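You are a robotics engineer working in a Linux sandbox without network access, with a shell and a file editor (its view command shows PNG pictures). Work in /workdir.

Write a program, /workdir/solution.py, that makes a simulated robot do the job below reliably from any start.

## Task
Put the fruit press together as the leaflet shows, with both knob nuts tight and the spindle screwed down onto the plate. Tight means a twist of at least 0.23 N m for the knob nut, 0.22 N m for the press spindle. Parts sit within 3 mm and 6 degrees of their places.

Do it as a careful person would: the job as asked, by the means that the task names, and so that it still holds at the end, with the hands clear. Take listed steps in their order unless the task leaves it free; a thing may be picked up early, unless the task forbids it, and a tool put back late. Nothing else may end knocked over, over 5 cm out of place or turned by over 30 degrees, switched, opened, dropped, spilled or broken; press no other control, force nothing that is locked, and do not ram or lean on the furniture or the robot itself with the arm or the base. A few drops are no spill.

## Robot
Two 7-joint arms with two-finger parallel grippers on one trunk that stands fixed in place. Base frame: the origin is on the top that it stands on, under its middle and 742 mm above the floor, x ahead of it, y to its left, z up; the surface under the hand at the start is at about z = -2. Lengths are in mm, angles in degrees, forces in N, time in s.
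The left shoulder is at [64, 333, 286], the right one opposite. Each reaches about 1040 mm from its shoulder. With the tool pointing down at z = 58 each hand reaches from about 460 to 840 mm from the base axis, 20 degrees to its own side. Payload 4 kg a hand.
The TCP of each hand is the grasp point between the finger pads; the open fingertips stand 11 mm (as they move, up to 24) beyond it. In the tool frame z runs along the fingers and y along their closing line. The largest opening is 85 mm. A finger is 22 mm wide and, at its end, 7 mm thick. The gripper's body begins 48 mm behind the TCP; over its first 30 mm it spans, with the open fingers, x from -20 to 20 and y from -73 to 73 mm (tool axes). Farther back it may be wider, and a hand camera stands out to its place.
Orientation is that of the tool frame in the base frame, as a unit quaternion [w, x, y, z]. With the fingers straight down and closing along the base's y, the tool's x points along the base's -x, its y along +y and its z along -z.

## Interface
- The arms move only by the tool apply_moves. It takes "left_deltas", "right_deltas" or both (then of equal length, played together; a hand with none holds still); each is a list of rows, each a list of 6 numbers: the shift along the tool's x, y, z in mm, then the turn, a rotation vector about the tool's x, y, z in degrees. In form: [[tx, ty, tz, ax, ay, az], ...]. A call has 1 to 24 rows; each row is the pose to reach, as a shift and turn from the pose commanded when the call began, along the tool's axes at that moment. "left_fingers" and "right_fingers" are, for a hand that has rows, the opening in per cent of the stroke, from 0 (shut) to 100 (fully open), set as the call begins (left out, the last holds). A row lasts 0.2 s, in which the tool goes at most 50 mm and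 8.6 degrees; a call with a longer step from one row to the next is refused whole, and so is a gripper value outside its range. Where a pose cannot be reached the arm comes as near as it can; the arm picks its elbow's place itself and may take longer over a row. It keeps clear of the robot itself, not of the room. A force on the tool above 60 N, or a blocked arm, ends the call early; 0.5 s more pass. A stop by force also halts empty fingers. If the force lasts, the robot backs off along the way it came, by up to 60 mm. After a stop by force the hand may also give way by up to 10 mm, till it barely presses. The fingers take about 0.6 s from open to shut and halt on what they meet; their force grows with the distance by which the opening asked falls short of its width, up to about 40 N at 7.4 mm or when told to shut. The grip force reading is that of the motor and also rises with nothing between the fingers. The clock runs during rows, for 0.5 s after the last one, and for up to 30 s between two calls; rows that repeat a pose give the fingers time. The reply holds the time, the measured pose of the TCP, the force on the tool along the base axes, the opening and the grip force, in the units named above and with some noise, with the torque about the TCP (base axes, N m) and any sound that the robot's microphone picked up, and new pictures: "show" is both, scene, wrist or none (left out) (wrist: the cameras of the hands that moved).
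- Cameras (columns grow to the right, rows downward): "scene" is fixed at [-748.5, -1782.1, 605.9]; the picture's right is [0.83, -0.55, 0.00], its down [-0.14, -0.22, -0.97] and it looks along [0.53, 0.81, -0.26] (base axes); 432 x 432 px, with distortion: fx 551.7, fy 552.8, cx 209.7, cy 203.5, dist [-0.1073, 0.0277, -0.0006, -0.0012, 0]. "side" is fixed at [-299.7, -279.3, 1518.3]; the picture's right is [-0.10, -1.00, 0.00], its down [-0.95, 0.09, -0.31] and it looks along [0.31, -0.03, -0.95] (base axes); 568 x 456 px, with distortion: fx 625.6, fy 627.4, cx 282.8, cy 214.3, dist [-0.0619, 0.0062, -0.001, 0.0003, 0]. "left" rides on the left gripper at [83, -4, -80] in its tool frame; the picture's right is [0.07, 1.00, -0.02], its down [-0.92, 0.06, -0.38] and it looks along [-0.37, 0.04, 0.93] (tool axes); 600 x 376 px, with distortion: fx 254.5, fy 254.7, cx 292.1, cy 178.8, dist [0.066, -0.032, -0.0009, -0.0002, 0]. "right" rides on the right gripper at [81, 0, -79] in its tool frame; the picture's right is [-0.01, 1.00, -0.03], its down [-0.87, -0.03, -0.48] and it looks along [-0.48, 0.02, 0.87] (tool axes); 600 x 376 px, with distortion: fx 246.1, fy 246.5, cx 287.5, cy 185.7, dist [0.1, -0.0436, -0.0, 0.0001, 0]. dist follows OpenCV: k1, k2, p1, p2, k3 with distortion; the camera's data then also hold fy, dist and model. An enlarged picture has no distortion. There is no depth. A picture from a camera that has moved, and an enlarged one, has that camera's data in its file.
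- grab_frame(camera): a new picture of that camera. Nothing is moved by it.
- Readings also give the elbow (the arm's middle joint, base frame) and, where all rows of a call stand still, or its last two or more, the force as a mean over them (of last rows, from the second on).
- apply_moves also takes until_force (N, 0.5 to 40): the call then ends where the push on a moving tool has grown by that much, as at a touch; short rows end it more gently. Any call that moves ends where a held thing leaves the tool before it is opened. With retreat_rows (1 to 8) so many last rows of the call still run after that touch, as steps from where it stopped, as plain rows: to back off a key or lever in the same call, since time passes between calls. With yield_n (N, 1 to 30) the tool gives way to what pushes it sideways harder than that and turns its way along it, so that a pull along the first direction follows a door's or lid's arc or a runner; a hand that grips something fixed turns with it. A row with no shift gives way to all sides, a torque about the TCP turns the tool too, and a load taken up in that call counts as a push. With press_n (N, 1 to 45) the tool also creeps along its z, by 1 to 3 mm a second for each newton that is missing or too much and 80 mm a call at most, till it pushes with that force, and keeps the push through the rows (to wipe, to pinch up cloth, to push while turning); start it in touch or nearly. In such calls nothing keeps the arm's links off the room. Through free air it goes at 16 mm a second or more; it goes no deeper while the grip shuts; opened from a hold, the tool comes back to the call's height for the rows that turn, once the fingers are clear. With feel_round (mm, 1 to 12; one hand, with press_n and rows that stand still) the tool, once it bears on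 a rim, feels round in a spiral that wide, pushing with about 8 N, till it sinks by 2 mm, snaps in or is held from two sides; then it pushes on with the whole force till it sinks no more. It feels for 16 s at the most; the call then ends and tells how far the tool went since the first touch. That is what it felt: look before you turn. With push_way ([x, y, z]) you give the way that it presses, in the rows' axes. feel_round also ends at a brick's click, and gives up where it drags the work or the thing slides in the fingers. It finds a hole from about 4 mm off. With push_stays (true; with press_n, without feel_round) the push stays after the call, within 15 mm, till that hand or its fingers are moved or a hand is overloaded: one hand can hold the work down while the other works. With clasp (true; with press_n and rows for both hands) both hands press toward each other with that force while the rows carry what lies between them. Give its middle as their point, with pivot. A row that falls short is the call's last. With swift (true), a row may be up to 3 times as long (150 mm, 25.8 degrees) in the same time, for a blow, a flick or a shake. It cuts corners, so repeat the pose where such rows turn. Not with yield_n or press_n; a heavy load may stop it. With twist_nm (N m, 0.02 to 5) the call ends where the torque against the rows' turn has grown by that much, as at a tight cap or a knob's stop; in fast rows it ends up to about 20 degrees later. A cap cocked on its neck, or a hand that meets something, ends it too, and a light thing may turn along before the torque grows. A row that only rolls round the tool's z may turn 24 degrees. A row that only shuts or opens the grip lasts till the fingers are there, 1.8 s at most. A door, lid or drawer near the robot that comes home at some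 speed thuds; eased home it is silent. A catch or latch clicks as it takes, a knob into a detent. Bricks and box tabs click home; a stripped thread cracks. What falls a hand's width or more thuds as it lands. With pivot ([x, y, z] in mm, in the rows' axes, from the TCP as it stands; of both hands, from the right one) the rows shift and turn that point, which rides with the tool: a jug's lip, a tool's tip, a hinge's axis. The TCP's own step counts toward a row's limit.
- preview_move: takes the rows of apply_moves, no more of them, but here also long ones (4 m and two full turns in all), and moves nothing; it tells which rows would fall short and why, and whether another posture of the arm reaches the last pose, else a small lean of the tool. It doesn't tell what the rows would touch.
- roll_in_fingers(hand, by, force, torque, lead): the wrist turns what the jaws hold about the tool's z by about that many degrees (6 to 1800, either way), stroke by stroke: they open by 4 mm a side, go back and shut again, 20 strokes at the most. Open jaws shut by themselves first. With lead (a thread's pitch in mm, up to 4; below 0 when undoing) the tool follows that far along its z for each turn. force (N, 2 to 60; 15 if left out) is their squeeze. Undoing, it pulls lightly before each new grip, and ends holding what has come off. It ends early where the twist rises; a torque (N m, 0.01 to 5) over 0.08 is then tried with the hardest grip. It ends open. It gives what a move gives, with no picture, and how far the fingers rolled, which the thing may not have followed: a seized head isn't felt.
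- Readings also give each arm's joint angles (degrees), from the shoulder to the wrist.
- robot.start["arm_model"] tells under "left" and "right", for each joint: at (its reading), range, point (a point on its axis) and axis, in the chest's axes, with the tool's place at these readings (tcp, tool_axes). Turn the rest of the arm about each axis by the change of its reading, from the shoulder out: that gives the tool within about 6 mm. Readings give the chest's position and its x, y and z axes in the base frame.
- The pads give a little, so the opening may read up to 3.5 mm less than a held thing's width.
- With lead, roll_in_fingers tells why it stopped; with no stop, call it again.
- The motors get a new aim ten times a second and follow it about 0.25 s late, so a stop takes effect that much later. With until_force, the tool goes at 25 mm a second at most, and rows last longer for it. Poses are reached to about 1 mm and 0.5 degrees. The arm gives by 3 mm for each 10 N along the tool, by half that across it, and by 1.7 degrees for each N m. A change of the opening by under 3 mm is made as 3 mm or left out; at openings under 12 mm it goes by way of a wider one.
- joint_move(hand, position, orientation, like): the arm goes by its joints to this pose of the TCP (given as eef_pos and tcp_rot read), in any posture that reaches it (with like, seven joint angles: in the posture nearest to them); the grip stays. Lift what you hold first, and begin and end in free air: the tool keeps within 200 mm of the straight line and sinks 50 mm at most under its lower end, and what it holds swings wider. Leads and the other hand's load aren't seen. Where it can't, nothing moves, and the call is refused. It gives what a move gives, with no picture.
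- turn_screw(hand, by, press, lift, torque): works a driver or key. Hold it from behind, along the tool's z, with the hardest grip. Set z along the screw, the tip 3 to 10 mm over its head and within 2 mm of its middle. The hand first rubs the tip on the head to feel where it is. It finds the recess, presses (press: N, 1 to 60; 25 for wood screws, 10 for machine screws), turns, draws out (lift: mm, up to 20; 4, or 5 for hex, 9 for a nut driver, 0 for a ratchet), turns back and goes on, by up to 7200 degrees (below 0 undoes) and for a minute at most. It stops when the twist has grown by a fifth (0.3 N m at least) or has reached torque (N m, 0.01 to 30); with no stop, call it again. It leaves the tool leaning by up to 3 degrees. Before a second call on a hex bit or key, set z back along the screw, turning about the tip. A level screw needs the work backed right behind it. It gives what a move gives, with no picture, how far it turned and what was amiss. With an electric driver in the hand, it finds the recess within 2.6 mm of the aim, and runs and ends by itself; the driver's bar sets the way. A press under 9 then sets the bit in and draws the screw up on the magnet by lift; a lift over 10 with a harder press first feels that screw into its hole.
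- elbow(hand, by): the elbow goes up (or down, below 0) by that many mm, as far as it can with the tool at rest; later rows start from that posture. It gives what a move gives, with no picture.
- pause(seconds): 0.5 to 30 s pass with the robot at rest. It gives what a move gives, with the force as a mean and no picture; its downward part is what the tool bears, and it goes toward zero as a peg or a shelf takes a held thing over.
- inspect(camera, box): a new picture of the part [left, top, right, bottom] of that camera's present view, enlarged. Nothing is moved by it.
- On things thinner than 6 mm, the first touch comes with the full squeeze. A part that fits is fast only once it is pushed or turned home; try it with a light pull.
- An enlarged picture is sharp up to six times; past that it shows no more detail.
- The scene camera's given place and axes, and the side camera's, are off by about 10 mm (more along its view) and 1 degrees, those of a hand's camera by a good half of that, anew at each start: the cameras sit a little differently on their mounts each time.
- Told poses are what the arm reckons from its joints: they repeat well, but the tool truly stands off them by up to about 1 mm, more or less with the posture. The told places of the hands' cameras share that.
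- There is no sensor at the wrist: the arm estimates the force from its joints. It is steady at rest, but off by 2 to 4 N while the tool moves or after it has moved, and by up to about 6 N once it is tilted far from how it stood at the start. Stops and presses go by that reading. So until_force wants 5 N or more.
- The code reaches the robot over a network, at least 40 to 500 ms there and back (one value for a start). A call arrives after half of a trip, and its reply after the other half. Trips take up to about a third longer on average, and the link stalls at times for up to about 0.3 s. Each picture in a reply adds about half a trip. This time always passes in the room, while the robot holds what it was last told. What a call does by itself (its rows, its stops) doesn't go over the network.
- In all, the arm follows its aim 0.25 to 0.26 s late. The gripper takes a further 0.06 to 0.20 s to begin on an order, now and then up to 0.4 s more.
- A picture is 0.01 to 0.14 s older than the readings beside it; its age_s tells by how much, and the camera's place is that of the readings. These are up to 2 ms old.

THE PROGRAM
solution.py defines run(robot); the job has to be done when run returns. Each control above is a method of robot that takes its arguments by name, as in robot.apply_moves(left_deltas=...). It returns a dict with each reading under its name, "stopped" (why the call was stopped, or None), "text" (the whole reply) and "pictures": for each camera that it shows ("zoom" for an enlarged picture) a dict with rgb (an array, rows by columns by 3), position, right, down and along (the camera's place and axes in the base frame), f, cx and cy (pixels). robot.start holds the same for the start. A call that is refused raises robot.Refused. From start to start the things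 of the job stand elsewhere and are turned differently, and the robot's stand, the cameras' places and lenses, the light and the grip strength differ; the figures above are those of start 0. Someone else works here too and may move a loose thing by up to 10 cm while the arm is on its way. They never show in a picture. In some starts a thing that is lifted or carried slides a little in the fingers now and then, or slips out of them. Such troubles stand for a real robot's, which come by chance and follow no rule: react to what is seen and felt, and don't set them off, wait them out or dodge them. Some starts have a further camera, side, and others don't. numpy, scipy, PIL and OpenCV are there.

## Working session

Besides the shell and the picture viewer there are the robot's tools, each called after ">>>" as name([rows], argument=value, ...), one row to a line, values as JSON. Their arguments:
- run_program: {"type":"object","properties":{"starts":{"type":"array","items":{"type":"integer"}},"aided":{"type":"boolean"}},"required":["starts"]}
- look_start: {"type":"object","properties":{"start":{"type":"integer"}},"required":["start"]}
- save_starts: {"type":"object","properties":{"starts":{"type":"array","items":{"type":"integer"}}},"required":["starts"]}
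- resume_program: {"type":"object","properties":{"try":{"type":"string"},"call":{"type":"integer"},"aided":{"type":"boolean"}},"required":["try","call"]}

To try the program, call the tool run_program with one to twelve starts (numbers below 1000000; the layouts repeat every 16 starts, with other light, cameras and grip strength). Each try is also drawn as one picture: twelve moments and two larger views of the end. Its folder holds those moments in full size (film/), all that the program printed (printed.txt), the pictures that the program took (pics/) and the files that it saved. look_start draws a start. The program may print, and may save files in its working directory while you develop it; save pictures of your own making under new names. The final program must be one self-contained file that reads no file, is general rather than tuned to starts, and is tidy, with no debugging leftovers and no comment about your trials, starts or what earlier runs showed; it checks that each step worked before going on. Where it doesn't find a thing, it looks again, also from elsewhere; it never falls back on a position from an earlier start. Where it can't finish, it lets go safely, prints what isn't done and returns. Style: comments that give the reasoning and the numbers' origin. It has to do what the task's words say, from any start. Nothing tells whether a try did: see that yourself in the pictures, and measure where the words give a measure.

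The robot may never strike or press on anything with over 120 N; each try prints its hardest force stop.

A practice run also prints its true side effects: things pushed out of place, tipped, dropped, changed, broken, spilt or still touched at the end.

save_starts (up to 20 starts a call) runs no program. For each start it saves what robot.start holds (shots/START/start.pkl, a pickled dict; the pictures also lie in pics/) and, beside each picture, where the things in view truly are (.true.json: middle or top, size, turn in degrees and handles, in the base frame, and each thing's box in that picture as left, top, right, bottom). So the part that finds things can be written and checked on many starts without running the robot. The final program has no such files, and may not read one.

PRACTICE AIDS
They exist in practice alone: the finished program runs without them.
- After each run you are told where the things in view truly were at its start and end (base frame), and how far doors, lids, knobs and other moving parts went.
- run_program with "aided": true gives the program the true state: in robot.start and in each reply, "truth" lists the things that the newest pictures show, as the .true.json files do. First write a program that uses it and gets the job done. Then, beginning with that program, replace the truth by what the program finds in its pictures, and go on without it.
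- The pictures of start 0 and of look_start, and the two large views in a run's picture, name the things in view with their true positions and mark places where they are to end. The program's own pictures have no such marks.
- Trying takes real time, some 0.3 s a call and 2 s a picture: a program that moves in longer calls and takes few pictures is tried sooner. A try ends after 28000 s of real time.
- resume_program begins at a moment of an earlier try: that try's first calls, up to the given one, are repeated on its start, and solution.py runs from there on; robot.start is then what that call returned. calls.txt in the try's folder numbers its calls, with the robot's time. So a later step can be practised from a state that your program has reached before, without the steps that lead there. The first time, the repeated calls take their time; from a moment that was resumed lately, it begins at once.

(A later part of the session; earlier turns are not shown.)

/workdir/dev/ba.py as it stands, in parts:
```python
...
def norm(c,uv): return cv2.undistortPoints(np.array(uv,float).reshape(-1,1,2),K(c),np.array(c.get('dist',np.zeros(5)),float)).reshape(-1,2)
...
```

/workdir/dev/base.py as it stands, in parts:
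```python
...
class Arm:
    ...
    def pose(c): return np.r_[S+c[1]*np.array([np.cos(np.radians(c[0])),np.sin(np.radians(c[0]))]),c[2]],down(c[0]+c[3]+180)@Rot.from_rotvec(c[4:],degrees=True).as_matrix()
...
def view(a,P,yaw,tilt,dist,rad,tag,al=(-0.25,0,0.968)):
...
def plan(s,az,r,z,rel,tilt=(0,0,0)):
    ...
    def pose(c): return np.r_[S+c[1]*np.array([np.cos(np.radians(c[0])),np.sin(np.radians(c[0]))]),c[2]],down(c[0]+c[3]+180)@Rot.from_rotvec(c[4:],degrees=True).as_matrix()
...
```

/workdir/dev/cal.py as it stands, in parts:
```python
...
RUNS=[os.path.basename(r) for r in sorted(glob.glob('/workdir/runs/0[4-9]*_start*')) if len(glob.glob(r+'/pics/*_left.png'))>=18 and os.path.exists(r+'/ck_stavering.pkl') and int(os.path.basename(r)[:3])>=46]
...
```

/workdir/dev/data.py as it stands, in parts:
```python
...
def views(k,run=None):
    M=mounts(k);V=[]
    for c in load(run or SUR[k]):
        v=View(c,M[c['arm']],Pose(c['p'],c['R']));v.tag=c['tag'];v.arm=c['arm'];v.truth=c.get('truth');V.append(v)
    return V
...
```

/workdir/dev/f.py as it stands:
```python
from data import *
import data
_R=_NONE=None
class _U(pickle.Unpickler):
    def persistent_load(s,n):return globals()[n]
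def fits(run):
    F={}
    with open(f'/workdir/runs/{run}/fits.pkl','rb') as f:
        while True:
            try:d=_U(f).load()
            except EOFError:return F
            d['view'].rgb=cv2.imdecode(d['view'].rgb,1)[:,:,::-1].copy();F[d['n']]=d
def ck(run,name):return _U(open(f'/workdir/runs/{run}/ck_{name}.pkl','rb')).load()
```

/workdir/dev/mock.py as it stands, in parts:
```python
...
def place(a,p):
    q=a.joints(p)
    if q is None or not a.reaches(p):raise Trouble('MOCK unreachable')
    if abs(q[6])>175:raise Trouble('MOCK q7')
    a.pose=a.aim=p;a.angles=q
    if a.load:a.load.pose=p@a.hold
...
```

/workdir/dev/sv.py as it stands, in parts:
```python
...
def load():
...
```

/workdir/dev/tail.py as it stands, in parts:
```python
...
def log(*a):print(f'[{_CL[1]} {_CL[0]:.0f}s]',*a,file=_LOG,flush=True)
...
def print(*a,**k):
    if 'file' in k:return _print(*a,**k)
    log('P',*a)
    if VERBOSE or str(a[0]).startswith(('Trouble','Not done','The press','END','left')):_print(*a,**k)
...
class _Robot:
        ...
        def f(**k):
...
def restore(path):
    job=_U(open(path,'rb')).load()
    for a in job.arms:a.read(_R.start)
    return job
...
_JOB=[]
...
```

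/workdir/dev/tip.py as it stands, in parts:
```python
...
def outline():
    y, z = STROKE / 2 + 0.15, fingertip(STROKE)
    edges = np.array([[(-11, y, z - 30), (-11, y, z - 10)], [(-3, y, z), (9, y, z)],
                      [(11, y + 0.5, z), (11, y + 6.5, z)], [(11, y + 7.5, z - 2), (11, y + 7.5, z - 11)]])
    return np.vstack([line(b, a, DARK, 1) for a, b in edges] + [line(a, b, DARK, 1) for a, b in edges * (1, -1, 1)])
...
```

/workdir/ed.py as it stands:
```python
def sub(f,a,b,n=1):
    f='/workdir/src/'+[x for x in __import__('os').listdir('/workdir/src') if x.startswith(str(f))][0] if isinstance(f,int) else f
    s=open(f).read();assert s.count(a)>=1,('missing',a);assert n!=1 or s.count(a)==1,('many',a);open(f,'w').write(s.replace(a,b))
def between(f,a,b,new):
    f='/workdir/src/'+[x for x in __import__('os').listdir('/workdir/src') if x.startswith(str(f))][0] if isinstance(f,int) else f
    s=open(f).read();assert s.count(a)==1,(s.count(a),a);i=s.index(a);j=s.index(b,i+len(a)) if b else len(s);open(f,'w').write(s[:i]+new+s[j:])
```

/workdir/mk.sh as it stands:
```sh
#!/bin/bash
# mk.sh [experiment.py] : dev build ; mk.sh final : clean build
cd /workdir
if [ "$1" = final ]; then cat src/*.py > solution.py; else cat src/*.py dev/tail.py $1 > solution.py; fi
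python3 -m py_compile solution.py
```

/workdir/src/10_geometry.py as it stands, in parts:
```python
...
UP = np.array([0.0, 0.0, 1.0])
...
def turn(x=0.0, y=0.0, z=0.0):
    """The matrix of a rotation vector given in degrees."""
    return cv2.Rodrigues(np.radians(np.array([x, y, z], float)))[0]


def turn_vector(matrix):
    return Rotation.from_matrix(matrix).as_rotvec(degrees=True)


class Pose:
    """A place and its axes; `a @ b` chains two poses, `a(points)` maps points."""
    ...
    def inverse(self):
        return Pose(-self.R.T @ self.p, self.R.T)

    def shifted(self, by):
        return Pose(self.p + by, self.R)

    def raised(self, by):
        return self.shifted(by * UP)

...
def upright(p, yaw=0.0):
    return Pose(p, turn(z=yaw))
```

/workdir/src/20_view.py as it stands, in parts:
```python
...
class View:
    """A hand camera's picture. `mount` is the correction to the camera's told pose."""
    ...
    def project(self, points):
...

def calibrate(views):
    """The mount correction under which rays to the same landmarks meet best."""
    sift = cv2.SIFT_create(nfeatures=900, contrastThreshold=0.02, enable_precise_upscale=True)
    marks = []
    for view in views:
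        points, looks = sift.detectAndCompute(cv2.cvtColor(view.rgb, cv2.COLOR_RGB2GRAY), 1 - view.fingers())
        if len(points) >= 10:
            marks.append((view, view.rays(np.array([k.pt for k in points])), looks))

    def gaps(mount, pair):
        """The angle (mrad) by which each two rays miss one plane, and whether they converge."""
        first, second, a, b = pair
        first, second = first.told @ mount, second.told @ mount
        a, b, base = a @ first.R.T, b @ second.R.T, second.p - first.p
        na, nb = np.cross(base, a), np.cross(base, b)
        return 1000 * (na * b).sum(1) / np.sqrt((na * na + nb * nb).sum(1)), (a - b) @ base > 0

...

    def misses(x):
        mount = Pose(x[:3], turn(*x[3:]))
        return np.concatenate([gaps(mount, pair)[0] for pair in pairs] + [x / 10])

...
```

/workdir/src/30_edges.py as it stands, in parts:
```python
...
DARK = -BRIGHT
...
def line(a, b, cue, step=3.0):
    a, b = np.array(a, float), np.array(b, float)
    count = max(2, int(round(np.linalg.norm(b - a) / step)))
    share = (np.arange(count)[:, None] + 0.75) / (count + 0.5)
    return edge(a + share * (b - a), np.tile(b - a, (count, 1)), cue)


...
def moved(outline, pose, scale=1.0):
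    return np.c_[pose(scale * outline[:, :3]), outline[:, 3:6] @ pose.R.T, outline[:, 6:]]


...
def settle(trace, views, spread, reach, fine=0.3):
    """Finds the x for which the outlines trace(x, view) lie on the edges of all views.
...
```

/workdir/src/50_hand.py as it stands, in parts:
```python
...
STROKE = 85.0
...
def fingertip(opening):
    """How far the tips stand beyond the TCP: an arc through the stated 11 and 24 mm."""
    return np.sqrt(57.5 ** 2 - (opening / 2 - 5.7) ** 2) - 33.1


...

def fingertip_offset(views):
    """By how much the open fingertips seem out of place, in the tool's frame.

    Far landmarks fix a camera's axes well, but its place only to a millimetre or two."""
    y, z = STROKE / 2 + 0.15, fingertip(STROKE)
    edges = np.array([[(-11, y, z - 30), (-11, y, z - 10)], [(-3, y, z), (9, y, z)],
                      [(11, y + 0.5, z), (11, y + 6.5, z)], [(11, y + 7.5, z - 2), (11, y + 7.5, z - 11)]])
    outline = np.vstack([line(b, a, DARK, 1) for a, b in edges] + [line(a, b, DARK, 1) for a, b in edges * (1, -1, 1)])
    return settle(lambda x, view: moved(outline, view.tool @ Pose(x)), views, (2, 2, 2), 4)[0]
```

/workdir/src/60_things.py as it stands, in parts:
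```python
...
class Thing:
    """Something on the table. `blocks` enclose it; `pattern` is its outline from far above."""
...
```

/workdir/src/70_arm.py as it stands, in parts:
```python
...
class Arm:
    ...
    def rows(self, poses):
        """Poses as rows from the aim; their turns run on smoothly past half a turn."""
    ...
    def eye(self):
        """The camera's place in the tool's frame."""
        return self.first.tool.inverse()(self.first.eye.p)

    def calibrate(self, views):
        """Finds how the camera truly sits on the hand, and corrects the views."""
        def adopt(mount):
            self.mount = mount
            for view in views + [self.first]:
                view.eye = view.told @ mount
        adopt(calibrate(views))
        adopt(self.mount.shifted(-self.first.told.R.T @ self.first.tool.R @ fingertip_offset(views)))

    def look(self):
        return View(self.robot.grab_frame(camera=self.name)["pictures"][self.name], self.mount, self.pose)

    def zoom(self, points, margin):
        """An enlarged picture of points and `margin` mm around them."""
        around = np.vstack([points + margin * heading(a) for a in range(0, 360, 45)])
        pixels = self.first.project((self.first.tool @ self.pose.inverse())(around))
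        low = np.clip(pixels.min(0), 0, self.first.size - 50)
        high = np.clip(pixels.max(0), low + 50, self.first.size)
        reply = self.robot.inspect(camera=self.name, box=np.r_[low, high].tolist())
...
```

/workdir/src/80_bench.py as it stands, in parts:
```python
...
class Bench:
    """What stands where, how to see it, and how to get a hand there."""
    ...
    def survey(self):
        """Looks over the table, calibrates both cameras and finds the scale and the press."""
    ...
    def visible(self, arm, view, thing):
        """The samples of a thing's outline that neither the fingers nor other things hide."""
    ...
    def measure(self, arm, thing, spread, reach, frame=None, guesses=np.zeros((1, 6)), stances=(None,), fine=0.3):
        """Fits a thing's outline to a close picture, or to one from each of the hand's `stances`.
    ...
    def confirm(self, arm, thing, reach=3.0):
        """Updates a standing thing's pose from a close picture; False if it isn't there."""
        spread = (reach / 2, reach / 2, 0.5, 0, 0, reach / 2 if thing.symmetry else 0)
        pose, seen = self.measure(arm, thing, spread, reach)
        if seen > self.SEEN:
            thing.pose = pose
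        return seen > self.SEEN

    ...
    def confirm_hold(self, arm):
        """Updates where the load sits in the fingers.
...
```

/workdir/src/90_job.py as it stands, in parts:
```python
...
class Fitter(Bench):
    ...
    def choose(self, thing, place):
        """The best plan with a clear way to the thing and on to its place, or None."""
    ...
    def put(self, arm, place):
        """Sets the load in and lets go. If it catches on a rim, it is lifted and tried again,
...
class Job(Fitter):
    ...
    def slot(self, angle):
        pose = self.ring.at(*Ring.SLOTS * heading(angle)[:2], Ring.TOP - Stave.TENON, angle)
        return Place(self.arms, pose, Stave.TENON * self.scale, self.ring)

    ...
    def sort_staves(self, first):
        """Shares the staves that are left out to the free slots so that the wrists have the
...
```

View /workdir/v/a.png

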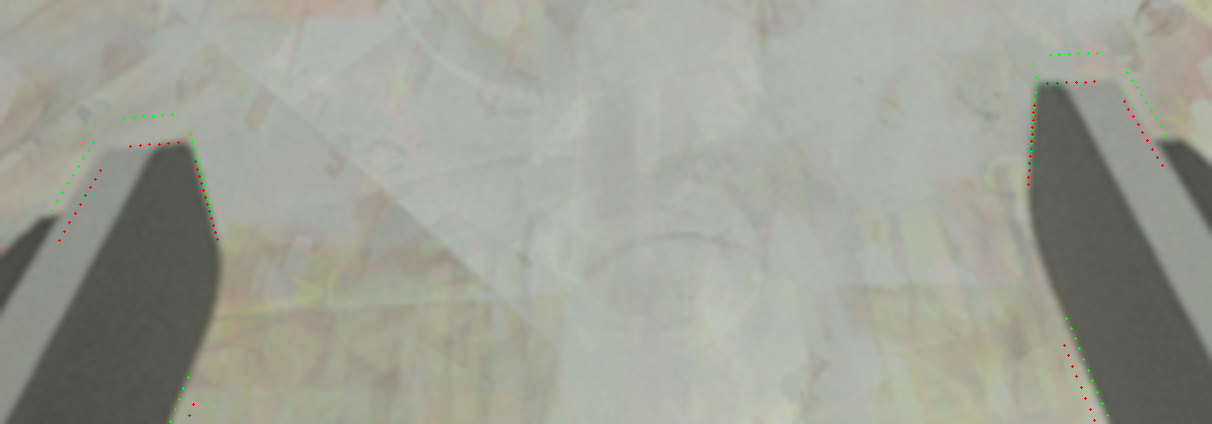

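```bash
cd /workdir/dev; cat > tip2.py <<'E'
from tip import *
O=outline()
M=pickle.load(open('sift.pkl','rb')) if os.path.exists('sift.pkl') else {}
R=[]
for run in RUNS:
  if run=='060_start19':continue
  for name in('left','right'):
    _,arm,V=survey(run,name)
    if (run,name) not in M:m=calibrate(V);M[run,name]=(m.p,m.R)
    m=Pose(*M[run,name])
    for v in V:v.eye=v.told@m
    x0,s0=settle(lambda x, view: moved(O, view.tool @ Pose(x)), V, (2, 2, 2), 4)
    F=[]
    for z in(0,-3,3,-6,6):
        x,s=settle(lambda x, view: moved(O, view.tool @ Pose(x+z*UP)), V, (1, 1, 3), 3);F.append((np.nanmean(s),x+z*UP))
    b=max(F,key=lambda f:f[0]);R.append((*b[1],b[0]))
    others=[f[0] for f in F if np.linalg.norm(f[1]-b[1])>0.7]
    if np.linalg.norm(b[1]-x0)>0.3 or b[0]<0.75 or np.linalg.norm(b[1])>2 or max(others,default=0)>b[0]-0.1:print(run,name,x0,np.nanmean(s0).round(2),b[1],b[0].round(2),np.round(others,2))
pickle.dump(M,open('sift.pkl','wb'))
R=np.array(R);print(len(R),R.mean(0),R.std(0),R.min(0),R.max(0))
E
time python3 tip2.py
```

```text
046_start0 left [ 0.06 -0.12 -0.55] 0.68 [ 0.06 -0.12 -0.55] 0.68 []
046_start0 right [0.28 0.52 0.66] 0.68 [0.28 0.52 0.67] 0.69 []
046_start1 left [-0.15 -0.27 -0.17] 0.7 [-0.15 -0.26 -0.16] 0.71 []
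046_start1 right [-0.24 -0.53  0.38] 0.68 [-0.22 -0.53  0.39] 0.7 []
046_start3 left [-0.11 -1.    1.67] 0.7 [-0.09 -1.01  1.68] 0.72 []
046_start3 right [-0.41 -0.11 -0.05] 0.68 [-0.4  -0.11 -0.04] 0.69 []
046_start4 left [0.49 0.27 1.27] 0.7 [0.5  0.27 1.28] 0.71 []
046_start4 right [ 0.14 -0.08 -0.36] 0.68 [ 0.14 -0.07 -0.34] 0.69 []
046_start5 left [-0.11 -0.6  -0.42] 0.64 [-0.09 -0.6  -0.42] 0.65 []
046_start5 right [-0.38  0.04  0.5 ] 0.67 [-0.36  0.04  0.5 ] 0.67 []
046_start6 left [ 0.31 -0.65 -0.58] 0.66 [ 0.31 -0.65 -0.56] 0.67 []
046_start6 right [-1.56 -1.05  3.48] 0.69 [-1.54 -1.05  3.49] 0.7 [0.39]
046_start7 left [0.81 0.12 0.37] 0.68 [0.81 0.12 0.37] 0.69 []
046_start7 right [-0.18 -0.19  2.24] 0.71 [-0.17 -0.18  2.26] 0.72 []
046_start8 left [ 0.17 -0.09  0.19] 0.63 [ 0.17 -0.09  0.19] 0.63 []
046_start8 right [ 0.19 -0.96 -2.33] 0.66 [ 0.21 -0.96 -2.31] 0.67 []
049_start12 left [-0.14 -0.29  1.42] 0.69 [-0.12 -0.29  1.43] 0.69 []
049_start12 right [0.31 0.02 1.38] 0.68 [0.32 0.02 1.4 ] 0.69 []
049_start8 left [-0.09  0.31 -0.28] 0.63 [-0.11  0.31 -0.28] 0.63 [0.43]
049_start8 right [-0.08 -0.97 -0.99] 0.66 [-0.05 -0.97 -0.97] 0.67 []
049_start9 left [-0.35 -0.01 -0.18] 0.7 [-0.38 -0.01 -0.28] 0.7 []
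049_start9 right [ 0.23 -0.33  0.41] 0.66 [ 0.24 -0.33  0.43] 0.67 []
051_start10 left [ 0.19 -0.3   0.02] 0.69 [ 0.2  -0.3   0.03] 0.69 []
051_start10 right [ 0.32 -0.19 -0.26] 0.66 [ 0.32 -0.19 -0.26] 0.67 []
051_start11 left [-2.44 -0.43 -0.2 ] 0.56 [-0.49 -0.43 -0.17] 0.69 [0.58 0.56 0.57 0.58]
051_start11 right [ 0.74 -0.42 -1.14] 0.7 [ 0.75 -0.42 -1.13] 0.71 []
051_start13 left [ 0.91 -0.08 -0.82] 0.7 [ 0.92 -0.08 -0.8 ] 0.71 []
051_start13 right [ 0.71 -0.67 -0.63] 0.67 [ 0.71 -0.67 -0.62] 0.69 []
051_start14 left [ 0.7  -0.75 -0.07] 0.68 [ 0.7  -0.75 -0.07] 0.68 []
051_start14 right [ 0.43 -0.26  0.64] 0.68 [ 0.46 -0.26  0.66] 0.68 []
051_start15 left [ 0.27 -0.11  0.35] 0.69 [ 0.29 -0.11  0.36] 0.7 []
051_start15 right [ 0.28 -0.4   0.66] 0.68 [ 0.31 -0.4   0.66] 0.69 []
051_start2 left [-0.06 -0.42  0.4 ] 0.68 [-0.06 -0.42  0.42] 0.69 []
051_start2 right [-0.01 -0.57  0.78] 0.69 [-0.   -0.57  0.79] 0.7 []
051_start7 left [ 0.21  0.15 -0.34] 0.69 [ 0.21  0.15 -0.33] 0.69 [0.54]
051_start7 right [ 0.09 -0.13  1.62] 0.7 [ 0.1  -0.13  1.63] 0.72 []
057_start0 left [ 0.1  -0.22 -0.63] 0.68 [ 0.11 -0.22 -0.63] 0.68 []
057_start0 right [-0.15  0.26  0.64] 0.67 [-0.15  0.26  0.64] 0.67 []
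057_start11 left [-3.1  -0.39  1.08] 0.59 [-1.21 -0.38  1.17] 0.7 [0.56 0.57 0.48]
057_start11 right [ 0.67  0.07 -0.71] 0.7 [ 0.67  0.08 -0.69] 0.71 []
057_start13 left [0.57 0.03 0.47] 0.7 [0.56 0.03 0.47] 0.7 []
057_start13 right [ 0.18  0.02 -0.5 ] 0.67 [ 0.17  0.02 -0.49] 0.68 []
057_start15 left [0.04 0.11 0.33] 0.68 [0.06 0.11 0.33] 0.69 []
057_start15 right [ 0.74 -0.33  0.74] 0.68 [ 0.76 -0.33  0.75] 0.69 []
057_start3 left [-0.25 -1.27  1.41] 0.7 [-0.23 -1.28  1.42] 0.71 []
057_start3 right [-0.52 -0.28  0.5 ] 0.67 [-0.51 -0.28  0.5 ] 0.68 []
057_start4 left [-0.4  -0.2   2.32] 0.7 [-0.39 -0.19  2.33] 0.71 []
057_start4 right [ 0.06 -0.26  0.07] 0.68 [ 0.07 -0.26  0.08] 0.69 []
057_start5 left [ 0.01 -0.32 -0.12] 0.65 [ 0.02 -0.32 -0.11] 0.65 []
057_start5 right [-0.28  0.07  0.76] 0.67 [-0.26  0.07  0.77] 0.68 []
058_start16 left [ 0.25 -0.67  0.28] 0.65 [ 0.27 -0.67  0.3 ] 0.65 []
058_start16 right [ 0.04 -0.04  0.59] 0.68 [ 0.06 -0.04  0.59] 0.69 []
058_start17 left [0.22 0.28 0.37] 0.68 [0.24 0.28 0.39] 0.68 []
058_start17 right [-0.41 -0.22  1.34] 0.69 [-0.4  -0.22  1.35] 0.7 []
058_start20 left [ 0.41 -3.42  0.06] 0.7 [ 0.51 -3.42  0.1 ] 0.74 [0.53 0.53]
058_start20 right [-0.09 -0.46 -0.34] 0.67 [-0.09 -0.46 -0.34] 0.67 []
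058_start22 left [-0.05 -0.24  0.29] 0.7 [-0.04 -0.24  0.29] 0.71 []
058_start22 right [-0.11 -0.37 -0.49] 0.71 [-0.11 -0.37 -0.49] 0.71 []
058_start24 left [ 0.03  0.14 -0.72] 0.71 [ 0.04  0.14 -0.73] 0.71 []
058_start24 right [-0.14 -0.93 -0.94] 0.71 [-0.12 -0.93 -0.93] 0.72 []
058_start25 left [-0.78  0.83  0.24] 0.68 [-0.76  0.83  0.25] 0.7 []
058_start25 right [-0.17  0.24  0.51] 0.68 [-0.16  0.24  0.51] 0.69 []
058_start28 left [-0.11  0.11  2.09] 0.69 [-0.08  0.11  2.1 ] 0.71 []
058_start28 right [-0.46 -0.78  1.31] 0.67 [-0.45 -0.78  1.31] 0.67 []
060_start18 left [ 0.04 -0.91  0.18] 0.7 [ 0.05 -0.91  0.19] 0.7 []
060_start18 right [-0.85  0.15  0.35] 0.73 [-0.84  0.15  0.36] 0.73 []
060_start21 left [-0.1  -0.34  0.57] 0.66 [-0.08 -0.34  0.57] 0.67 []
060_start21 right [-0.15 -0.1   0.05] 0.62 [-0.13 -0.1   0.06] 0.63 []
060_start23 left [ 0.15  0.1  -0.68] 0.69 [ 0.15  0.1  -0.68] 0.69 []
060_start23 right [ 0.13 -0.44 -0.24] 0.67 [ 0.14 -0.44 -0.23] 0.67 []
060_start25 left [ 0.43 -0.01  0.03] 0.69 [ 0.44 -0.01  0.03] 0.7 []
060_start25 right [-0.2  -0.02  0.29] 0.69 [-0.19 -0.02  0.31] 0.69 []
060_start27 left [ 0.27  0.25 -0.31] 0.67 [ 0.28  0.25 -0.29] 0.68 []
060_start27 right [ 0.13  0.38 -0.61] 0.67 [ 0.14  0.38 -0.61] 0.68 []
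060_start28 left [-0.03 -0.02  2.  ] 0.69 [-0.01 -0.01  2.02] 0.71 []
060_start28 right [-0.25 -0.49  1.43] 0.67 [-0.25 -0.49  1.43] 0.67 []
069_start26 left [ 0.35 -0.22  1.09] 0.68 [ 0.36 -0.22  1.1 ] 0.69 []
069_start26 right [ 0.16 -0.4   0.47] 0.7 [ 0.16 -0.4   0.49] 0.71 []
069_start29 left [0.32 0.24 1.6 ] 0.7 [0.32 0.24 1.61] 0.7 []
069_start29 right [ 0.16 -0.02  1.09] 0.69 [ 0.18 -0.02  1.1 ] 0.7 []
069_start30 left [ 0.   -0.32  0.2 ] 0.64 [-0.   -0.32  0.2 ] 0.65 []
069_start30 right [ 0.21 -0.45 -0.27] 0.69 [ 0.24 -0.45 -0.26] 0.69 []
069_start31 left [-0.02 -0.49  0.48] 0.66 [-0.01 -0.49  0.48] 0.66 []
069_start31 right [ 0.46 -0.41 -0.3 ] 0.69 [ 0.46 -0.41 -0.29] 0.69 []
069_start32 left [-0.03 -0.15  0.18] 0.65 [-0.01 -0.16  0.19] 0.65 []
069_start32 right [-3.39 -0.11 -0.2 ] 0.56 [-1.1  -0.07 -0.21] 0.61 [0.56 0.56 0.57]
069_start33 left [ 0.61 -0.35  0.15] 0.69 [ 0.62 -0.35  0.16] 0.7 []
069_start33 right [ 0.73 -0.29 -1.57] 0.69 [ 0.73 -0.29 -1.57] 0.7 [0.47]
069_start36 left [0.56 0.29 1.63] 0.69 [0.57 0.28 1.64] 0.71 []
069_start36 right [ 0.19 -0.83 -0.83] 0.68 [ 0.22 -0.83 -0.8 ] 0.69 []
90 [ 0.05 -0.26  0.31  0.69] [0.43 0.5  0.91 0.02] [-1.54 -3.42 -2.31  0.61] [0.92 0.83 3.49 0.74]
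real	3m24.129s
user	5m29.966s
sys	0m8.011s
```

```bash
cd /workdir/dev; cat > tip3.py <<'E'
from tip import *
O=outline();M=pickle.load(open('sift.pkl','rb'));rows=[]
for run,name,x in (('069_start32','right',(-1.1,-0.07,-0.21)),('069_start31','left',(0,-0.49,0.48)),('057_start11','left',(-1.21,-0.38,1.17))):
    _,arm,V=survey(run,name);m=Pose(*M[run,name])
    for v in V:v.eye=v.told@m
    v=V[0];A=np.array([w.rgb for w in V],float);T=[]
    for half in (O[:len(O)//2],O[len(O)//2:]):
      P=v.project(v.tool(half[:,:3]+x));c=((P.min(0)+P.max(0))/2).astype(int);a=c-(30,60);a[1]=min(a[1],376-120);b=a+(60,120)
      for img in (A.mean(0),np.clip(A.std(0)*5,0,255)):
        im=cv2.resize(img[a[1]:b[1],a[0]:b[0],::-1].astype(np.uint8),None,fx=3,fy=3,interpolation=cv2.INTER_CUBIC)
        for p in (P-a+0.5)*3-0.5:cv2.circle(im,tuple(np.round(p).astype(int).tolist()),1,(0,0,255),-1)
        T.append(im)
    rows.append(np.hstack(T))
cv2.imwrite('/workdir/v/a.png',np.vstack(rows))
E
python3 tip3.py
```

```text
(no output)
```

View /workdir/v/a.png

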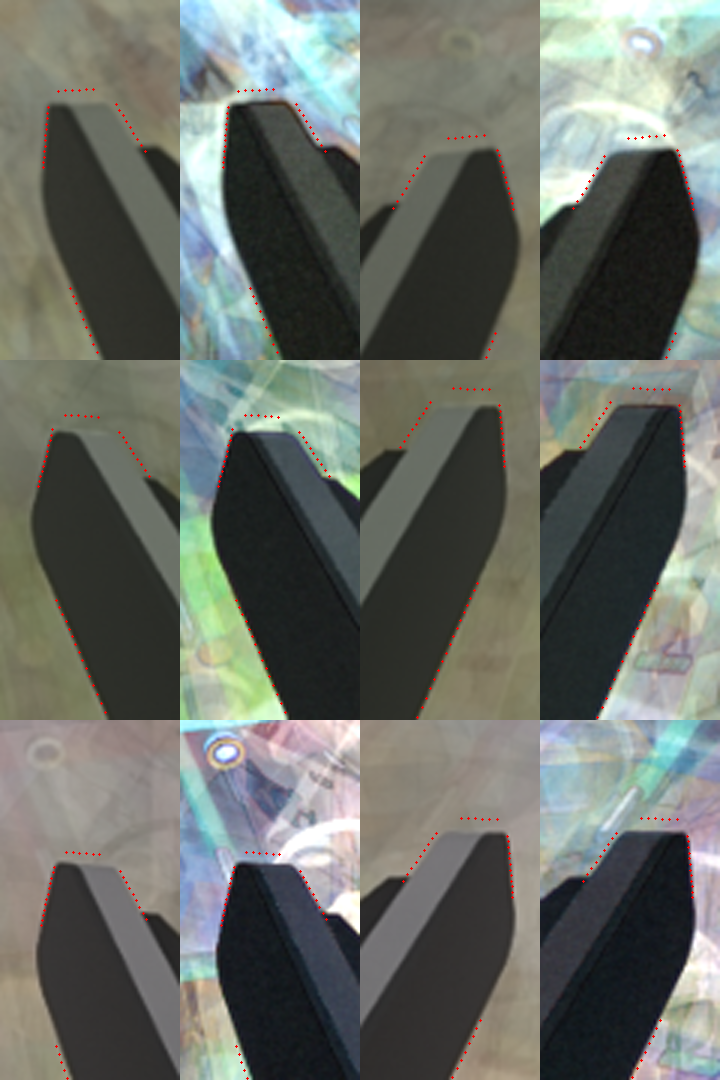

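```bash
cd /workdir/dev; cat > tip4.py <<'E'
from tip import *
M=pickle.load(open('sift.pkl','rb'))
if not os.path.exists('tipv.pkl'):
    W={}
    for (run,name),m in M.items():
        _,arm,V=survey(run,name);v=V[0];v.eye=v.told@Pose(*m);A=np.array([w.rgb for w in V],float)
        W[run,name]=({k:((x.p,x.R) if isinstance(x,Pose) else x) for k,x in v.__dict__.items() if k!='rgb'},np.median(A,0).astype(np.uint8),np.clip(3*A.std(0),0,255).astype(np.uint8))
    pickle.dump(W,open('tipv.pkl','wb'))
W=pickle.load(open('tipv.pkl','rb'))
def view(k,i):
    v=View.__new__(View);v.__dict__={a:(Pose(*x) if isinstance(x,tuple) else x) for a,x in W[k][0].items()};v.rgb=W[k][i];return v
def model(xt,w,dy=0,dz=0):
    y, z = STROKE / 2 + 0.15+dy, fingertip(STROKE)+dz
    edges = np.array([[(-11, y, z - 30), (-11, y, z - 10)], [(-3, y, z), (6, y, z)],
                      [(xt, y + 0.5, z), (xt, y + 6.2, z)], [(11, y + w, z - 4), (11, y + w, z - 11)]])
    return np.vstack([line(b, a, DARK, 0.5) for a, b in edges] + [line(a, b, DARK, 0.5) for a, b in edges * (1, -1, 1)])
R=[]
for k in W:
    v=view(k,2)
    x,s=settle(lambda x,view:moved(model(8.8+x[3],7.1+x[4]),view.tool@Pose(x[:3])),[v],(2,2,2,0.5,0.3),4);R.append((*x,np.nanmean(s)))
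R=np.array(R);print(np.median(R,0),R.std(0),R.min(0),R.max(0))
xt,w=8.8+np.median(R[:,3]),7.1+np.median(R[:,4]);print(xt,w);O=model(xt,w);R=[]
for k in W:
    v=view(k,2);F=[]
    for g in [np.zeros(3),*(3*np.eye(3)),*(-3*np.eye(3))]:
        x,s=settle(lambda x,view:moved(O,view.tool@Pose(x+g)),[v],(2,2,2),4);F.append((*(x+g),np.nanmean(s)))
    F=np.array(F);R.append(F[0])
    if np.ptp(F[:,:3],axis=0).max()>0.5 or np.abs(F[0,:3]).max()>2 or F[0,3]<0.9 or k[0]=='069_start32':print(k,F[0],np.ptp(F[:,:3],axis=0),F[:,3])
R=np.array(R);print(np.median(R,0),R.std(0),R.min(0),R.max(0))
E
time python3 tip4.py
```

```text
[-0.04 -0.22  0.28 -0.2  -0.25  1.  ] [0.39 0.51 0.9  0.09 0.08 0.01] [-1.66 -3.44 -2.28 -0.38 -0.43  0.96] [ 0.86  0.83  3.57  0.07 -0.08  1.  ]
8.600064817575289 6.852261052516437
('046_start6', 'right') [-1.61 -1.04  3.64  1.  ] [0.05 0.02 0.06] [1.   1.   0.99 1.   1.   1.   1.  ]
('046_start7', 'right') [-0.41 -0.15  2.29  1.  ] [0.03 0.01 0.06] [1.   1.   1.   1.   1.   1.   0.99]
('046_start8', 'right') [ 0.09 -0.96 -2.29  1.  ] [0.03 0.01 0.06] [1.   1.   1.   0.99 1.   1.   1.  ]
('057_start4', 'left') [-0.57 -0.17  2.33  1.  ] [0.03 0.01 0.05] [1.   1.   1.   1.   1.   1.   0.99]
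('058_start20', 'left') [ 0.22 -3.44  0.16  1.  ] [1.82 5.25 1.94] [1.   1.   0.31 1.   0.55 1.   1.  ]
('058_start28', 'left') [-0.2   0.1   2.07  1.  ] [0.03 0.01 0.05] [1. 1. 1. 1. 1. 1. 1.]
('060_start28', 'left') [-0.12 -0.03  2.01  1.  ] [0.03 0.01 0.05] [1. 1. 1. 1. 1. 1. 1.]
('069_start32', 'left') [-0.24 -0.15  0.16  0.99] [0.04 0.01 0.05] [0.99 0.99 0.99 0.98 0.99 0.99 0.98]
('069_start32', 'right') [-0.62 -0.11 -0.19  0.99] [0.05 0.01 0.06] [0.99 0.98 0.98 0.98 0.99 0.98 0.98]
[-0.05 -0.22  0.32  1.  ] [0.38 0.5  0.9  0.01] [-1.61 -3.44 -2.29  0.96] [0.83 0.83 3.64 1.  ]
real	0m30.546s
user	0m28.260s
sys	0m2.256s
```

```bash
cd /workdir; python3 - <<'E'
from ed import *
between(50,'def fingertip_offset(views):',None,'''def fingertip_offset(views):
    """By how much the open fingertips seem out of place, in the tool's frame. They are all that
    stays the same from view to view, so they stand out dark in a picture of the pixels' scatter."""
    still, y, z = copy(views[0]), STROKE / 2 + 0.15, fingertip(STROKE)
    still.rgb = np.minimum(3 * np.std([view.rgb for view in views], axis=0), 255)
    edges = np.array([[(-11, y, z - 30), (-11, y, z - 10)], [(-3, y, z), (6, y, z)],  # short of the rounded corners
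                      [(8.6, y + 0.5, z), (8.6, y + 6.2, z)], [(11, y + 6.85, z - 4), (11, y + 6.85, z - 11)]])
    outline = np.vstack([line(b, a, DARK, 0.5) for a, b in edges] + [line(a, b, DARK, 0.5) for a, b in edges * (1, -1, 1)])

    def fit(guess):
        x, supports = settle(lambda x, view: moved(outline, view.tool @ Pose(guess + x)), [still], (2, 2, 2), 4)
        return guess + x, np.nanmean(supports)
    return max(map(fit, np.vstack([3 * np.eye(3), -3 * np.eye(3)])), key=lambda found: found[1])[0]


''')
sub(20,'''def calibrate(views):
    """The mount correction under which rays to the same landmarks meet best."""
''','''def landmark_misses(views):
    """A function that tells, for a mount correction, by how much rays to the same landmarks miss each other."""
''')
between(20,'''
    def misses(x):''',None,'''    return lambda mount: np.concatenate([gaps(mount, pair)[0] for pair in pairs])


''')
between(70,'''    def calibrate(self, views):''','    def look(self):','''    def calibrate(self, views):
        """Finds how the camera truly sits on the hand, and corrects the views. Far landmarks fix
        its place only to a few millimetres. So that is taken from the fingertips, and the
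        landmarks then tell how it is turned about those."""
        misses, tips = landmark_misses(views), Pose(self.first.told.inverse()(self.first.tool.p))

        def adopt(mount, count):
            x = np.zeros(count)
            for softness in (10, 3, 1):  # one pixel is about 4 mrad
                x = least_squares(lambda x: np.r_[misses(mount(x)), x / 10], x, loss="cauchy", f_scale=softness, xtol=1e-4).x
            self.mount = mount(x)
            for view in views + [self.first]:
                view.eye = view.told @ self.mount
        adopt(lambda x: Pose(x[:3], turn(*x[3:])), 6)
        placed = self.mount.shifted(-self.first.told.R.T @ self.first.tool.R @ fingertip_offset(views))
        adopt(lambda x: tips @ Pose(R=turn(*x)) @ tips.inverse() @ placed, 3)

''')
E
tail -22 src/20_view.py; cd dev; cat > tip5.py <<'E'
from cal import *
import multiprocessing as mp
cv2.setNumThreads(1)
def one(run):
    j=ck(run,'stavering');name=j.arms[0].name;_,arm,V=survey(run,name);old=arm.mount
    arm.calibrate(V);new=arm.mount
    F=[d for d in fits(run).values() if d.get('pin')];out=[]
    for m in(old,new):
        o=[]
        for a,b in zip(F[::2],F[1::2]):
            B=Bench.__new__(Bench);B.things=a['things'];t=a['thing'];S={}
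            for d,s in((a,1),(b,-1)):
                v=d['view'];v.eye=v.told@m;S[v]=(B.visible(arm,v,t),s)
            best=[]
            for v in S:
                x,su=settle(lambda x,v:moved(S[v][0],Pose(np.r_[x,0])),[v],(3,3),5);best.append(x)
            o.append((t.name[-4:],a['view'].tool.R[:2,:2].T@(best[0]-best[1])/2))
        out.append([np.mean([x for n,x in o if n==k],0) if any(n==k for n,x in o) else np.full(2,np.nan) for k in('stud','late')])
    return run,turn_vector(new.R@old.R.T),np.array(out)
if __name__=='__main__':
    R=mp.Pool(2).map(one,[r for r in RUNS if r[:3]>='057' and r!='060_start19'])
    for run,d,o in R:print(run,d,o[0].ravel(),o[1].ravel())
    A=np.array([o for _,_,o in R]);print(np.sqrt(np.nanmean(A**2,0)),np.nanmedian(np.abs(A),0))
E
time OMP_NUM_THREADS=1 OPENBLAS_NUM_THREADS=1 python3 tip5.py
```

```text
            marks.append((view, view.rays(np.array([k.pt for k in points])), looks))

    def gaps(mount, pair):
        """The angle (mrad) by which each two rays miss one plane, and whether they converge."""
        first, second, a, b = pair
        first, second = first.told @ mount, second.told @ mount
        a, b, base = a @ first.R.T, b @ second.R.T, second.p - first.p
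        na, nb = np.cross(base, a), np.cross(base, b)
        return 1000 * (na * b).sum(1) / np.sqrt((na * na + nb * nb).sum(1)), (a - b) @ base > 0

    pairs = []
    for i, (first, a, looks_a) in enumerate(marks):
        for second, b, looks_b in marks[:i]:
            found = np.array([(m.queryIdx, m.trainIdx) for m, n in cv2.BFMatcher().knnMatch(looks_a, looks_b, k=2)
                              if m.distance < 0.8 * n.distance], int).reshape(-1, 2)
            gap, ahead = gaps(Pose(), (first, second, a[found[:, 0]], b[found[:, 1]]))
            found = found[ahead & (np.abs(gap) < 60)]  # the told mount explains no larger miss
            if len(found) >= 8 and np.linalg.norm(first.told.p - second.told.p) > 30:
                pairs.append((first, second, a[found[:, 0]], b[found[:, 1]]))
    return lambda mount: np.concatenate([gaps(mount, pair)[0] for pair in pairs])


057_start0 [-0.01  0.04  0.02] [-0.05 -0.15  0.07 -0.23] [-0.04 -0.19  0.03 -0.21]
057_start11 [ 0.04  0.02 -0.01] [-0.13 -0.05 -0.46 -0.24] [-0.15 -0.12 -0.35 -0.32]
057_start13 [0.07 0.01 0.01] [-0.1  -0.06 -0.24 -0.1 ] [-0.27 -0.29 -0.25 -0.33]
057_start15 [ 0.12 -0.03 -0.02] [-0.14 -0.07 -0.09  0.02] [-0.11  0.03  0.01  0.08]
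057_start3 [-0.   -0.13 -0.08] [-0.05  0.12  0.23  0.68] [ 0.12 -0.44  0.38 -0.09]
057_start4 [-0.01 -0.03 -0.01] [-0.11 -0.08  0.01 -0.19] [ 0.18 -0.05  0.24 -0.21]
057_start5 [-0.03  0.01 -0.  ] [-0.13 -0.09  0.11 -0.35] [0.22 0.3  0.45 0.03]
058_start16 [ 0.04 -0.01  0.  ] [-0.1  -0.11 -0.02 -0.49] [-0.28 -0.04 -0.17 -0.43]
058_start17 [0.03 0.04 0.02] [-0.11 -0.28 -0.   -0.38] [-0.24  0.06 -0.05  0.  ]
058_start20 [-0.04 -0.06 -0.02] [-0.2   0.01  0.13  0.01] [-0.37 -0.12 -0.08 -0.2 ]
058_start22 [-0.02 -0.03 -0.02] [-0.11  0.01 -0.38 -0.06] [-0.29  0.03 -0.37 -0.08]
058_start24 [-0.06 -0.09 -0.07] [-0.    0.13  0.01  0.55] [ 0.3  -0.12  0.06  0.15]
058_start25 [-0.01  0.03  0.02] [-0.17 -0.07   nan   nan] [-0.26 -0.21   nan   nan]
058_start28 [-0.03 -0.09 -0.04] [-1.42 -0.09   nan   nan] [-1.31  0.08   nan   nan]
060_start18 [-0.   -0.09 -0.04] [-0.05  0.04 -0.23  0.07] [0.42 0.24 0.06 0.12]
060_start21 [-0.03 -0.01 -0.  ] [ 0.   -0.12 -0.27 -0.2 ] [ 0.34 -0.11  0.08 -0.22]
060_start23 [-0.01 -0.04 -0.01] [ 0.   -0.04 -0.01  0.07] [-0.01  0.07 -0.05  0.12]
060_start25 [-0.03 -0.    0.  ] [ 0.02 -0.01   nan   nan] [-0.06 -0.17   nan   nan]
060_start27 [-0.01  0.04  0.01] [ 0.01 -0.01 -0.01 -0.23] [ 0.32 -0.16  0.21 -0.33]
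060_start28 [ 0.01 -0.05 -0.03] [-0.09 -0.1   0.32 -0.08] [ 0.13  0.06  0.5  -0.  ]
069_start26 [ 0.02 -0.05 -0.01] [ 0.   -0.   -0.02 -0.04] [ 0.1  -0.14  0.03 -0.25]
069_start29 [0.07 0.02 0.02] [-0.04 -0.14   nan   nan] [-0.3  -0.18   nan   nan]
069_start30 [ 0.03 -0.06 -0.02] [ 0.05 -0.01 -0.17  0.15] [-0.31 -0.06 -0.4   0.02]
069_start31 [ 0.04 -0.05 -0.02] [ 0.05  0.12 -0.28  0.1 ] [-0.35  0.22 -0.53  0.12]
069_start32 [-0.12 -0.01  0.01] [ 0.11 -0.38   nan   nan] [-2.25 -0.22   nan   nan]
069_start33 [ 0.08 -0.04 -0.01] [-0.03 -0.07 -0.46 -0.03] [ 0.37 -0.1  -0.02 -0.1 ]
069_start36 [ 0.01 -0.1  -0.04] [-0.16  0.04 -0.5   0.28] [-0.51  0.01 -0.69  0.11]
[[[0.29 0.12]
  [0.24 0.27]]

 [[0.57 0.17]
  [0.3  0.2 ]]] [[[0.09 0.07]
  [0.15 0.17]]

 [[0.28 0.12]
  [0.19 0.12]]]
real	0m54.230s
user	1m32.182s
sys	0m3.224s
```

```bash
cd /workdir/dev; cat > slides.py <<'E'
from cal import *
from f import _U
def raw(run):
    with open(f'/workdir/runs/{run}/fits.pkl','rb') as f:
        while True:
            try:yield _U(f).load()
            except EOFError:return
for run in RUNS:
    last=None;out=[]
    for d in raw(run):
        t=d['thing'];T=[x for x in d['truth'] if x['name']==t.name]
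        if not T:continue
        T=min(T,key=lambda x:np.linalg.norm(x['centre']-t.pose(t.height/2*UP)))
        tool=d['view'].tool
        if d['held']:
            h=tool.inverse()(T['centre'])
            if last is not None and last[0]==t.name and np.linalg.norm(h-last[1])>3:out.append(f"{t.name[-5:]}#{d['n']} {(tool.R@(h-last[1]))[2]:.0f}dn {np.hypot(*(tool.R@(h-last[1]))[:2]):.0f}side t{T['tilt']} {last[2]}")
            last=(t.name,h,'')
        elif d.get('reach')==3 and d['opening']<80 and not(last and last[0]=='stave' and t.name=='stave ring'):last=(t.name,tool.raised(-38).inverse()(T['centre']),'LIFT')
        elif t.name!='stave ring':last=None
    if out:print(run,' | '.join(out))
E
python3 slides.py | cut -c1-260
```

```text
046_start0  hoop#82 -3dn 2side t3 LIFT
046_start4 stave#53 -4dn 0side t1  |  hoop#83 -6dn 2side t4 
046_start5 stave#31 -5dn 1side t1 LIFT | stave#56 1dn 9side t16  | stave#62 -0dn 4side t9  | stave#81 -8dn 0side t0 LIFT | indle#213 -6dn 1side t5  | indle#221 1dn 3side t18  | indle#231 7dn 10side t49 
046_start6  hoop#80 -5dn 0side t2 
049_start8  hoop#107 -4dn 0side t2 
049_start9 stave#76 -9dn 1side t0 LIFT |  hoop#89 -3dn 1side t2 
051_start10  ring#12 -6dn 1side t2  | stave#44 -5dn 0side t1 
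051_start2 plate#147 -5dn 1side t0 
057_start11  hoop#107 -4dn 1side t1 
057_start4 stave#74 -8dn 1side t1 LIFT | stave#85 -16dn 2side t0 LIFT | b nut#148 -2dn 4side t2 
058_start17  hoop#99 -3dn 1side t2 
060_start19  hoop#97 -1dn 4side t0 LIFT
069_start29  hoop#98 -8dn 1side t4 
069_start30  ring#9 -4dn 1side t2  | stave#89 -0dn 4side t6  |  hoop#99 -5dn 1side t4 LIFT
069_start31 stave#60 -1dn 4side t1  |  hoop#89 -4dn 2side t3 LIFT
069_start32  ring#12 -10dn 1side t3  | stave#52 -23dn 12side t16 LIFT
```

```bash
cd /workdir; python3 - <<'E'
from ed import *
between(80,'''        if seen < 0.8:
            slides =''','''        if seen > self.SEEN:
            shift,''','''        for enough, downs, swings in ((0.8, (0, 5, 10), (0, -3, 3)), (0.6, range(0, 26, 5), range(-24, 25, 4))):
            if seen < enough:
                slides = np.array([(x, 0, -down, 0, swing, 0) for x, down, swing in product((0, -4, 4), downs, swings)])
                slid, better = self.measure(arm, thing, (1, 1, 2, thing.sag, Thing.swivel, 0.5), 4, pads, slides)
                if better > seen + 0.1 + 0.01 * min(np.linalg.norm(slid.p - pose.p), 10):
                    pose, seen = slid, better
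''')
E
cat > dev/x.py <<'E'
def main(robot):
    job=restore('/workdir/runs/069_start32/ck_stave4.pkl');_JOB[:]=[job]
    for a in job.arms:a.aim=a.pose
    arm=job.arms[0];arm.mount=arm.mount.shifted(np.array([0.28,2.3,0.75]));arm.first.eye=arm.first.told@arm.mount
    job.sort_staves(3);st=job.staves[3];place=job.slot(job.SLOTS[3]);plan=job.choose(st,place);log(st.pose.p,plan.grip.pose.p)
    st.pose=upright((119.0,-590.0,-0.24),-41.5)
    arm.load,arm.grip,st.stood=st,plan.grip,st.pose;st.pose=st.pose.raised(60);arm.hold=arm.pose.inverse()@st.pose
    job.confirm_hold(arm);job.put(arm,place._replace(pose=plan.goal));job.confirm(arm,st,4)
E
./mk.sh dev/x.py
```

```text
(no output)
```

>>> resume_program(try="069_start32", call=191, aided=true)

```text
start 32: the program ran to its end; ended at 445 s after 35 calls; force stops 0; side effects: none; picture: runs/070_start32/film.png
truly, at the start (base frame, mm): stave ring middle [199.0, -766.0, 9.0], turned -91.0 degrees; stave middle [139.0, -482.0, 57.0], turned 49.0 degrees; stave middle [108.0, -518.0, 57.0], turned 49.0 degrees; stave middle [78.0, -553.0, 57.0], turned 49.0 degrees; stave middle [48.0, -588.0, 57.0], turned 49.0 degrees; stave middle [183.0, -520.0, 57.0], turned -128.0 degrees; stave middle [152.0, -555.0, 57.0], turned -131.0 degrees; stave middle [122.0, -591.0, 57.0], turned -131.0 degrees; stave middle [92.0, -626.0, 57.0], turned -131.0 degrees; iron hoop middle [304.0, -48.0, 8.0], turned -105.0 degrees; pressing plate middle [340.0, 133.0, 46.0], turned -63.0 degrees; cross beam middle [122.0, -67.0, 13.0], turned -95.0 degrees; knob nut middle [155.0, 217.0, 6.0], turned -84.0 degrees; knob nut middle [258.0, 179.0, 6.0], turned -114.0 degrees; press spindle middle [293.0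, -550.0, 48.0], turned 132.0 degrees; leaflet middle [498.0, -239.0, 138.0], turned -90.0 degrees
truly, at the end (base frame, mm): stave ring middle [288.0, -291.0, 33.0], turned -88.0 degrees; stave middle [329.0, -290.0, 82.0], turned -89.0 degrees; stave middle [108.0, -516.0, 57.0], turned 48.0 degrees; stave middle [77.0, -551.0, 57.0], turned 48.0 degrees; stave middle [279.0, -342.0, 82.0], turned -179.0 degrees; stave middle [182.0, -520.0, 57.0], turned -129.0 degrees; stave middle [151.0, -555.0, 57.0], turned -132.0 degrees; stave middle [132.0, -257.0, 10.0], turned 38.0 degrees; stave middle [276.0, -240.0, 82.0], turned 2.0 degrees; iron hoop middle [304.0, -48.0, 8.0], turned -105.0 degrees; pressing plate middle [340.0, 133.0, 46.0], turned -63.0 degrees; cross beam middle [122.0, -67.0, 13.0], turned -95.0 degrees; knob nut middle [155.0, 217.0, 6.0], turned -84.0 degrees; knob nut middle [258.0, 179.0, 6.0], turned -114.0 degrees; press spindle middle [293.0, -550.0, 48.0], turned 132.0 degrees; leaflet middle [498.0, -239.0, 138.0], turned -90.0 degrees
~~^^^^^^^^^^^^^^^^^^^^^^^^^^^^^^^^^^^^
  File "solution.py", line 1519, in put
    arm.go(above(place.gate + 4), 6)
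    ~~~~~~^^^^^^^^^^^^^^^^^^^^^^^^^^
  File "solution.py", line 935, in go
    stopped = self.follow(self.way(goal, step) + [goal], **options)
  File "solution.py", line 924, in follow
    if self.note(reply, None if "press_n" in options else part[-1]):
       ~~~~~~~~~^^^^^^^^^^^^^^^^^^^^^^^^^^^^^^^^^^^^^^^^^^^^^^^^^^^
  File "solution.py", line 845, in note
    raise Trouble(f"the {load.name} slipped out of the fingers")
<run_path>.Trouble: the stave slipped out of the fingers

END ring:3.8/0 stave9:280.5/117 hoop:264.0/0 plate:428.5/0 beam:310.8/0 nut2:463.8/0 spindle:293.3/0
```

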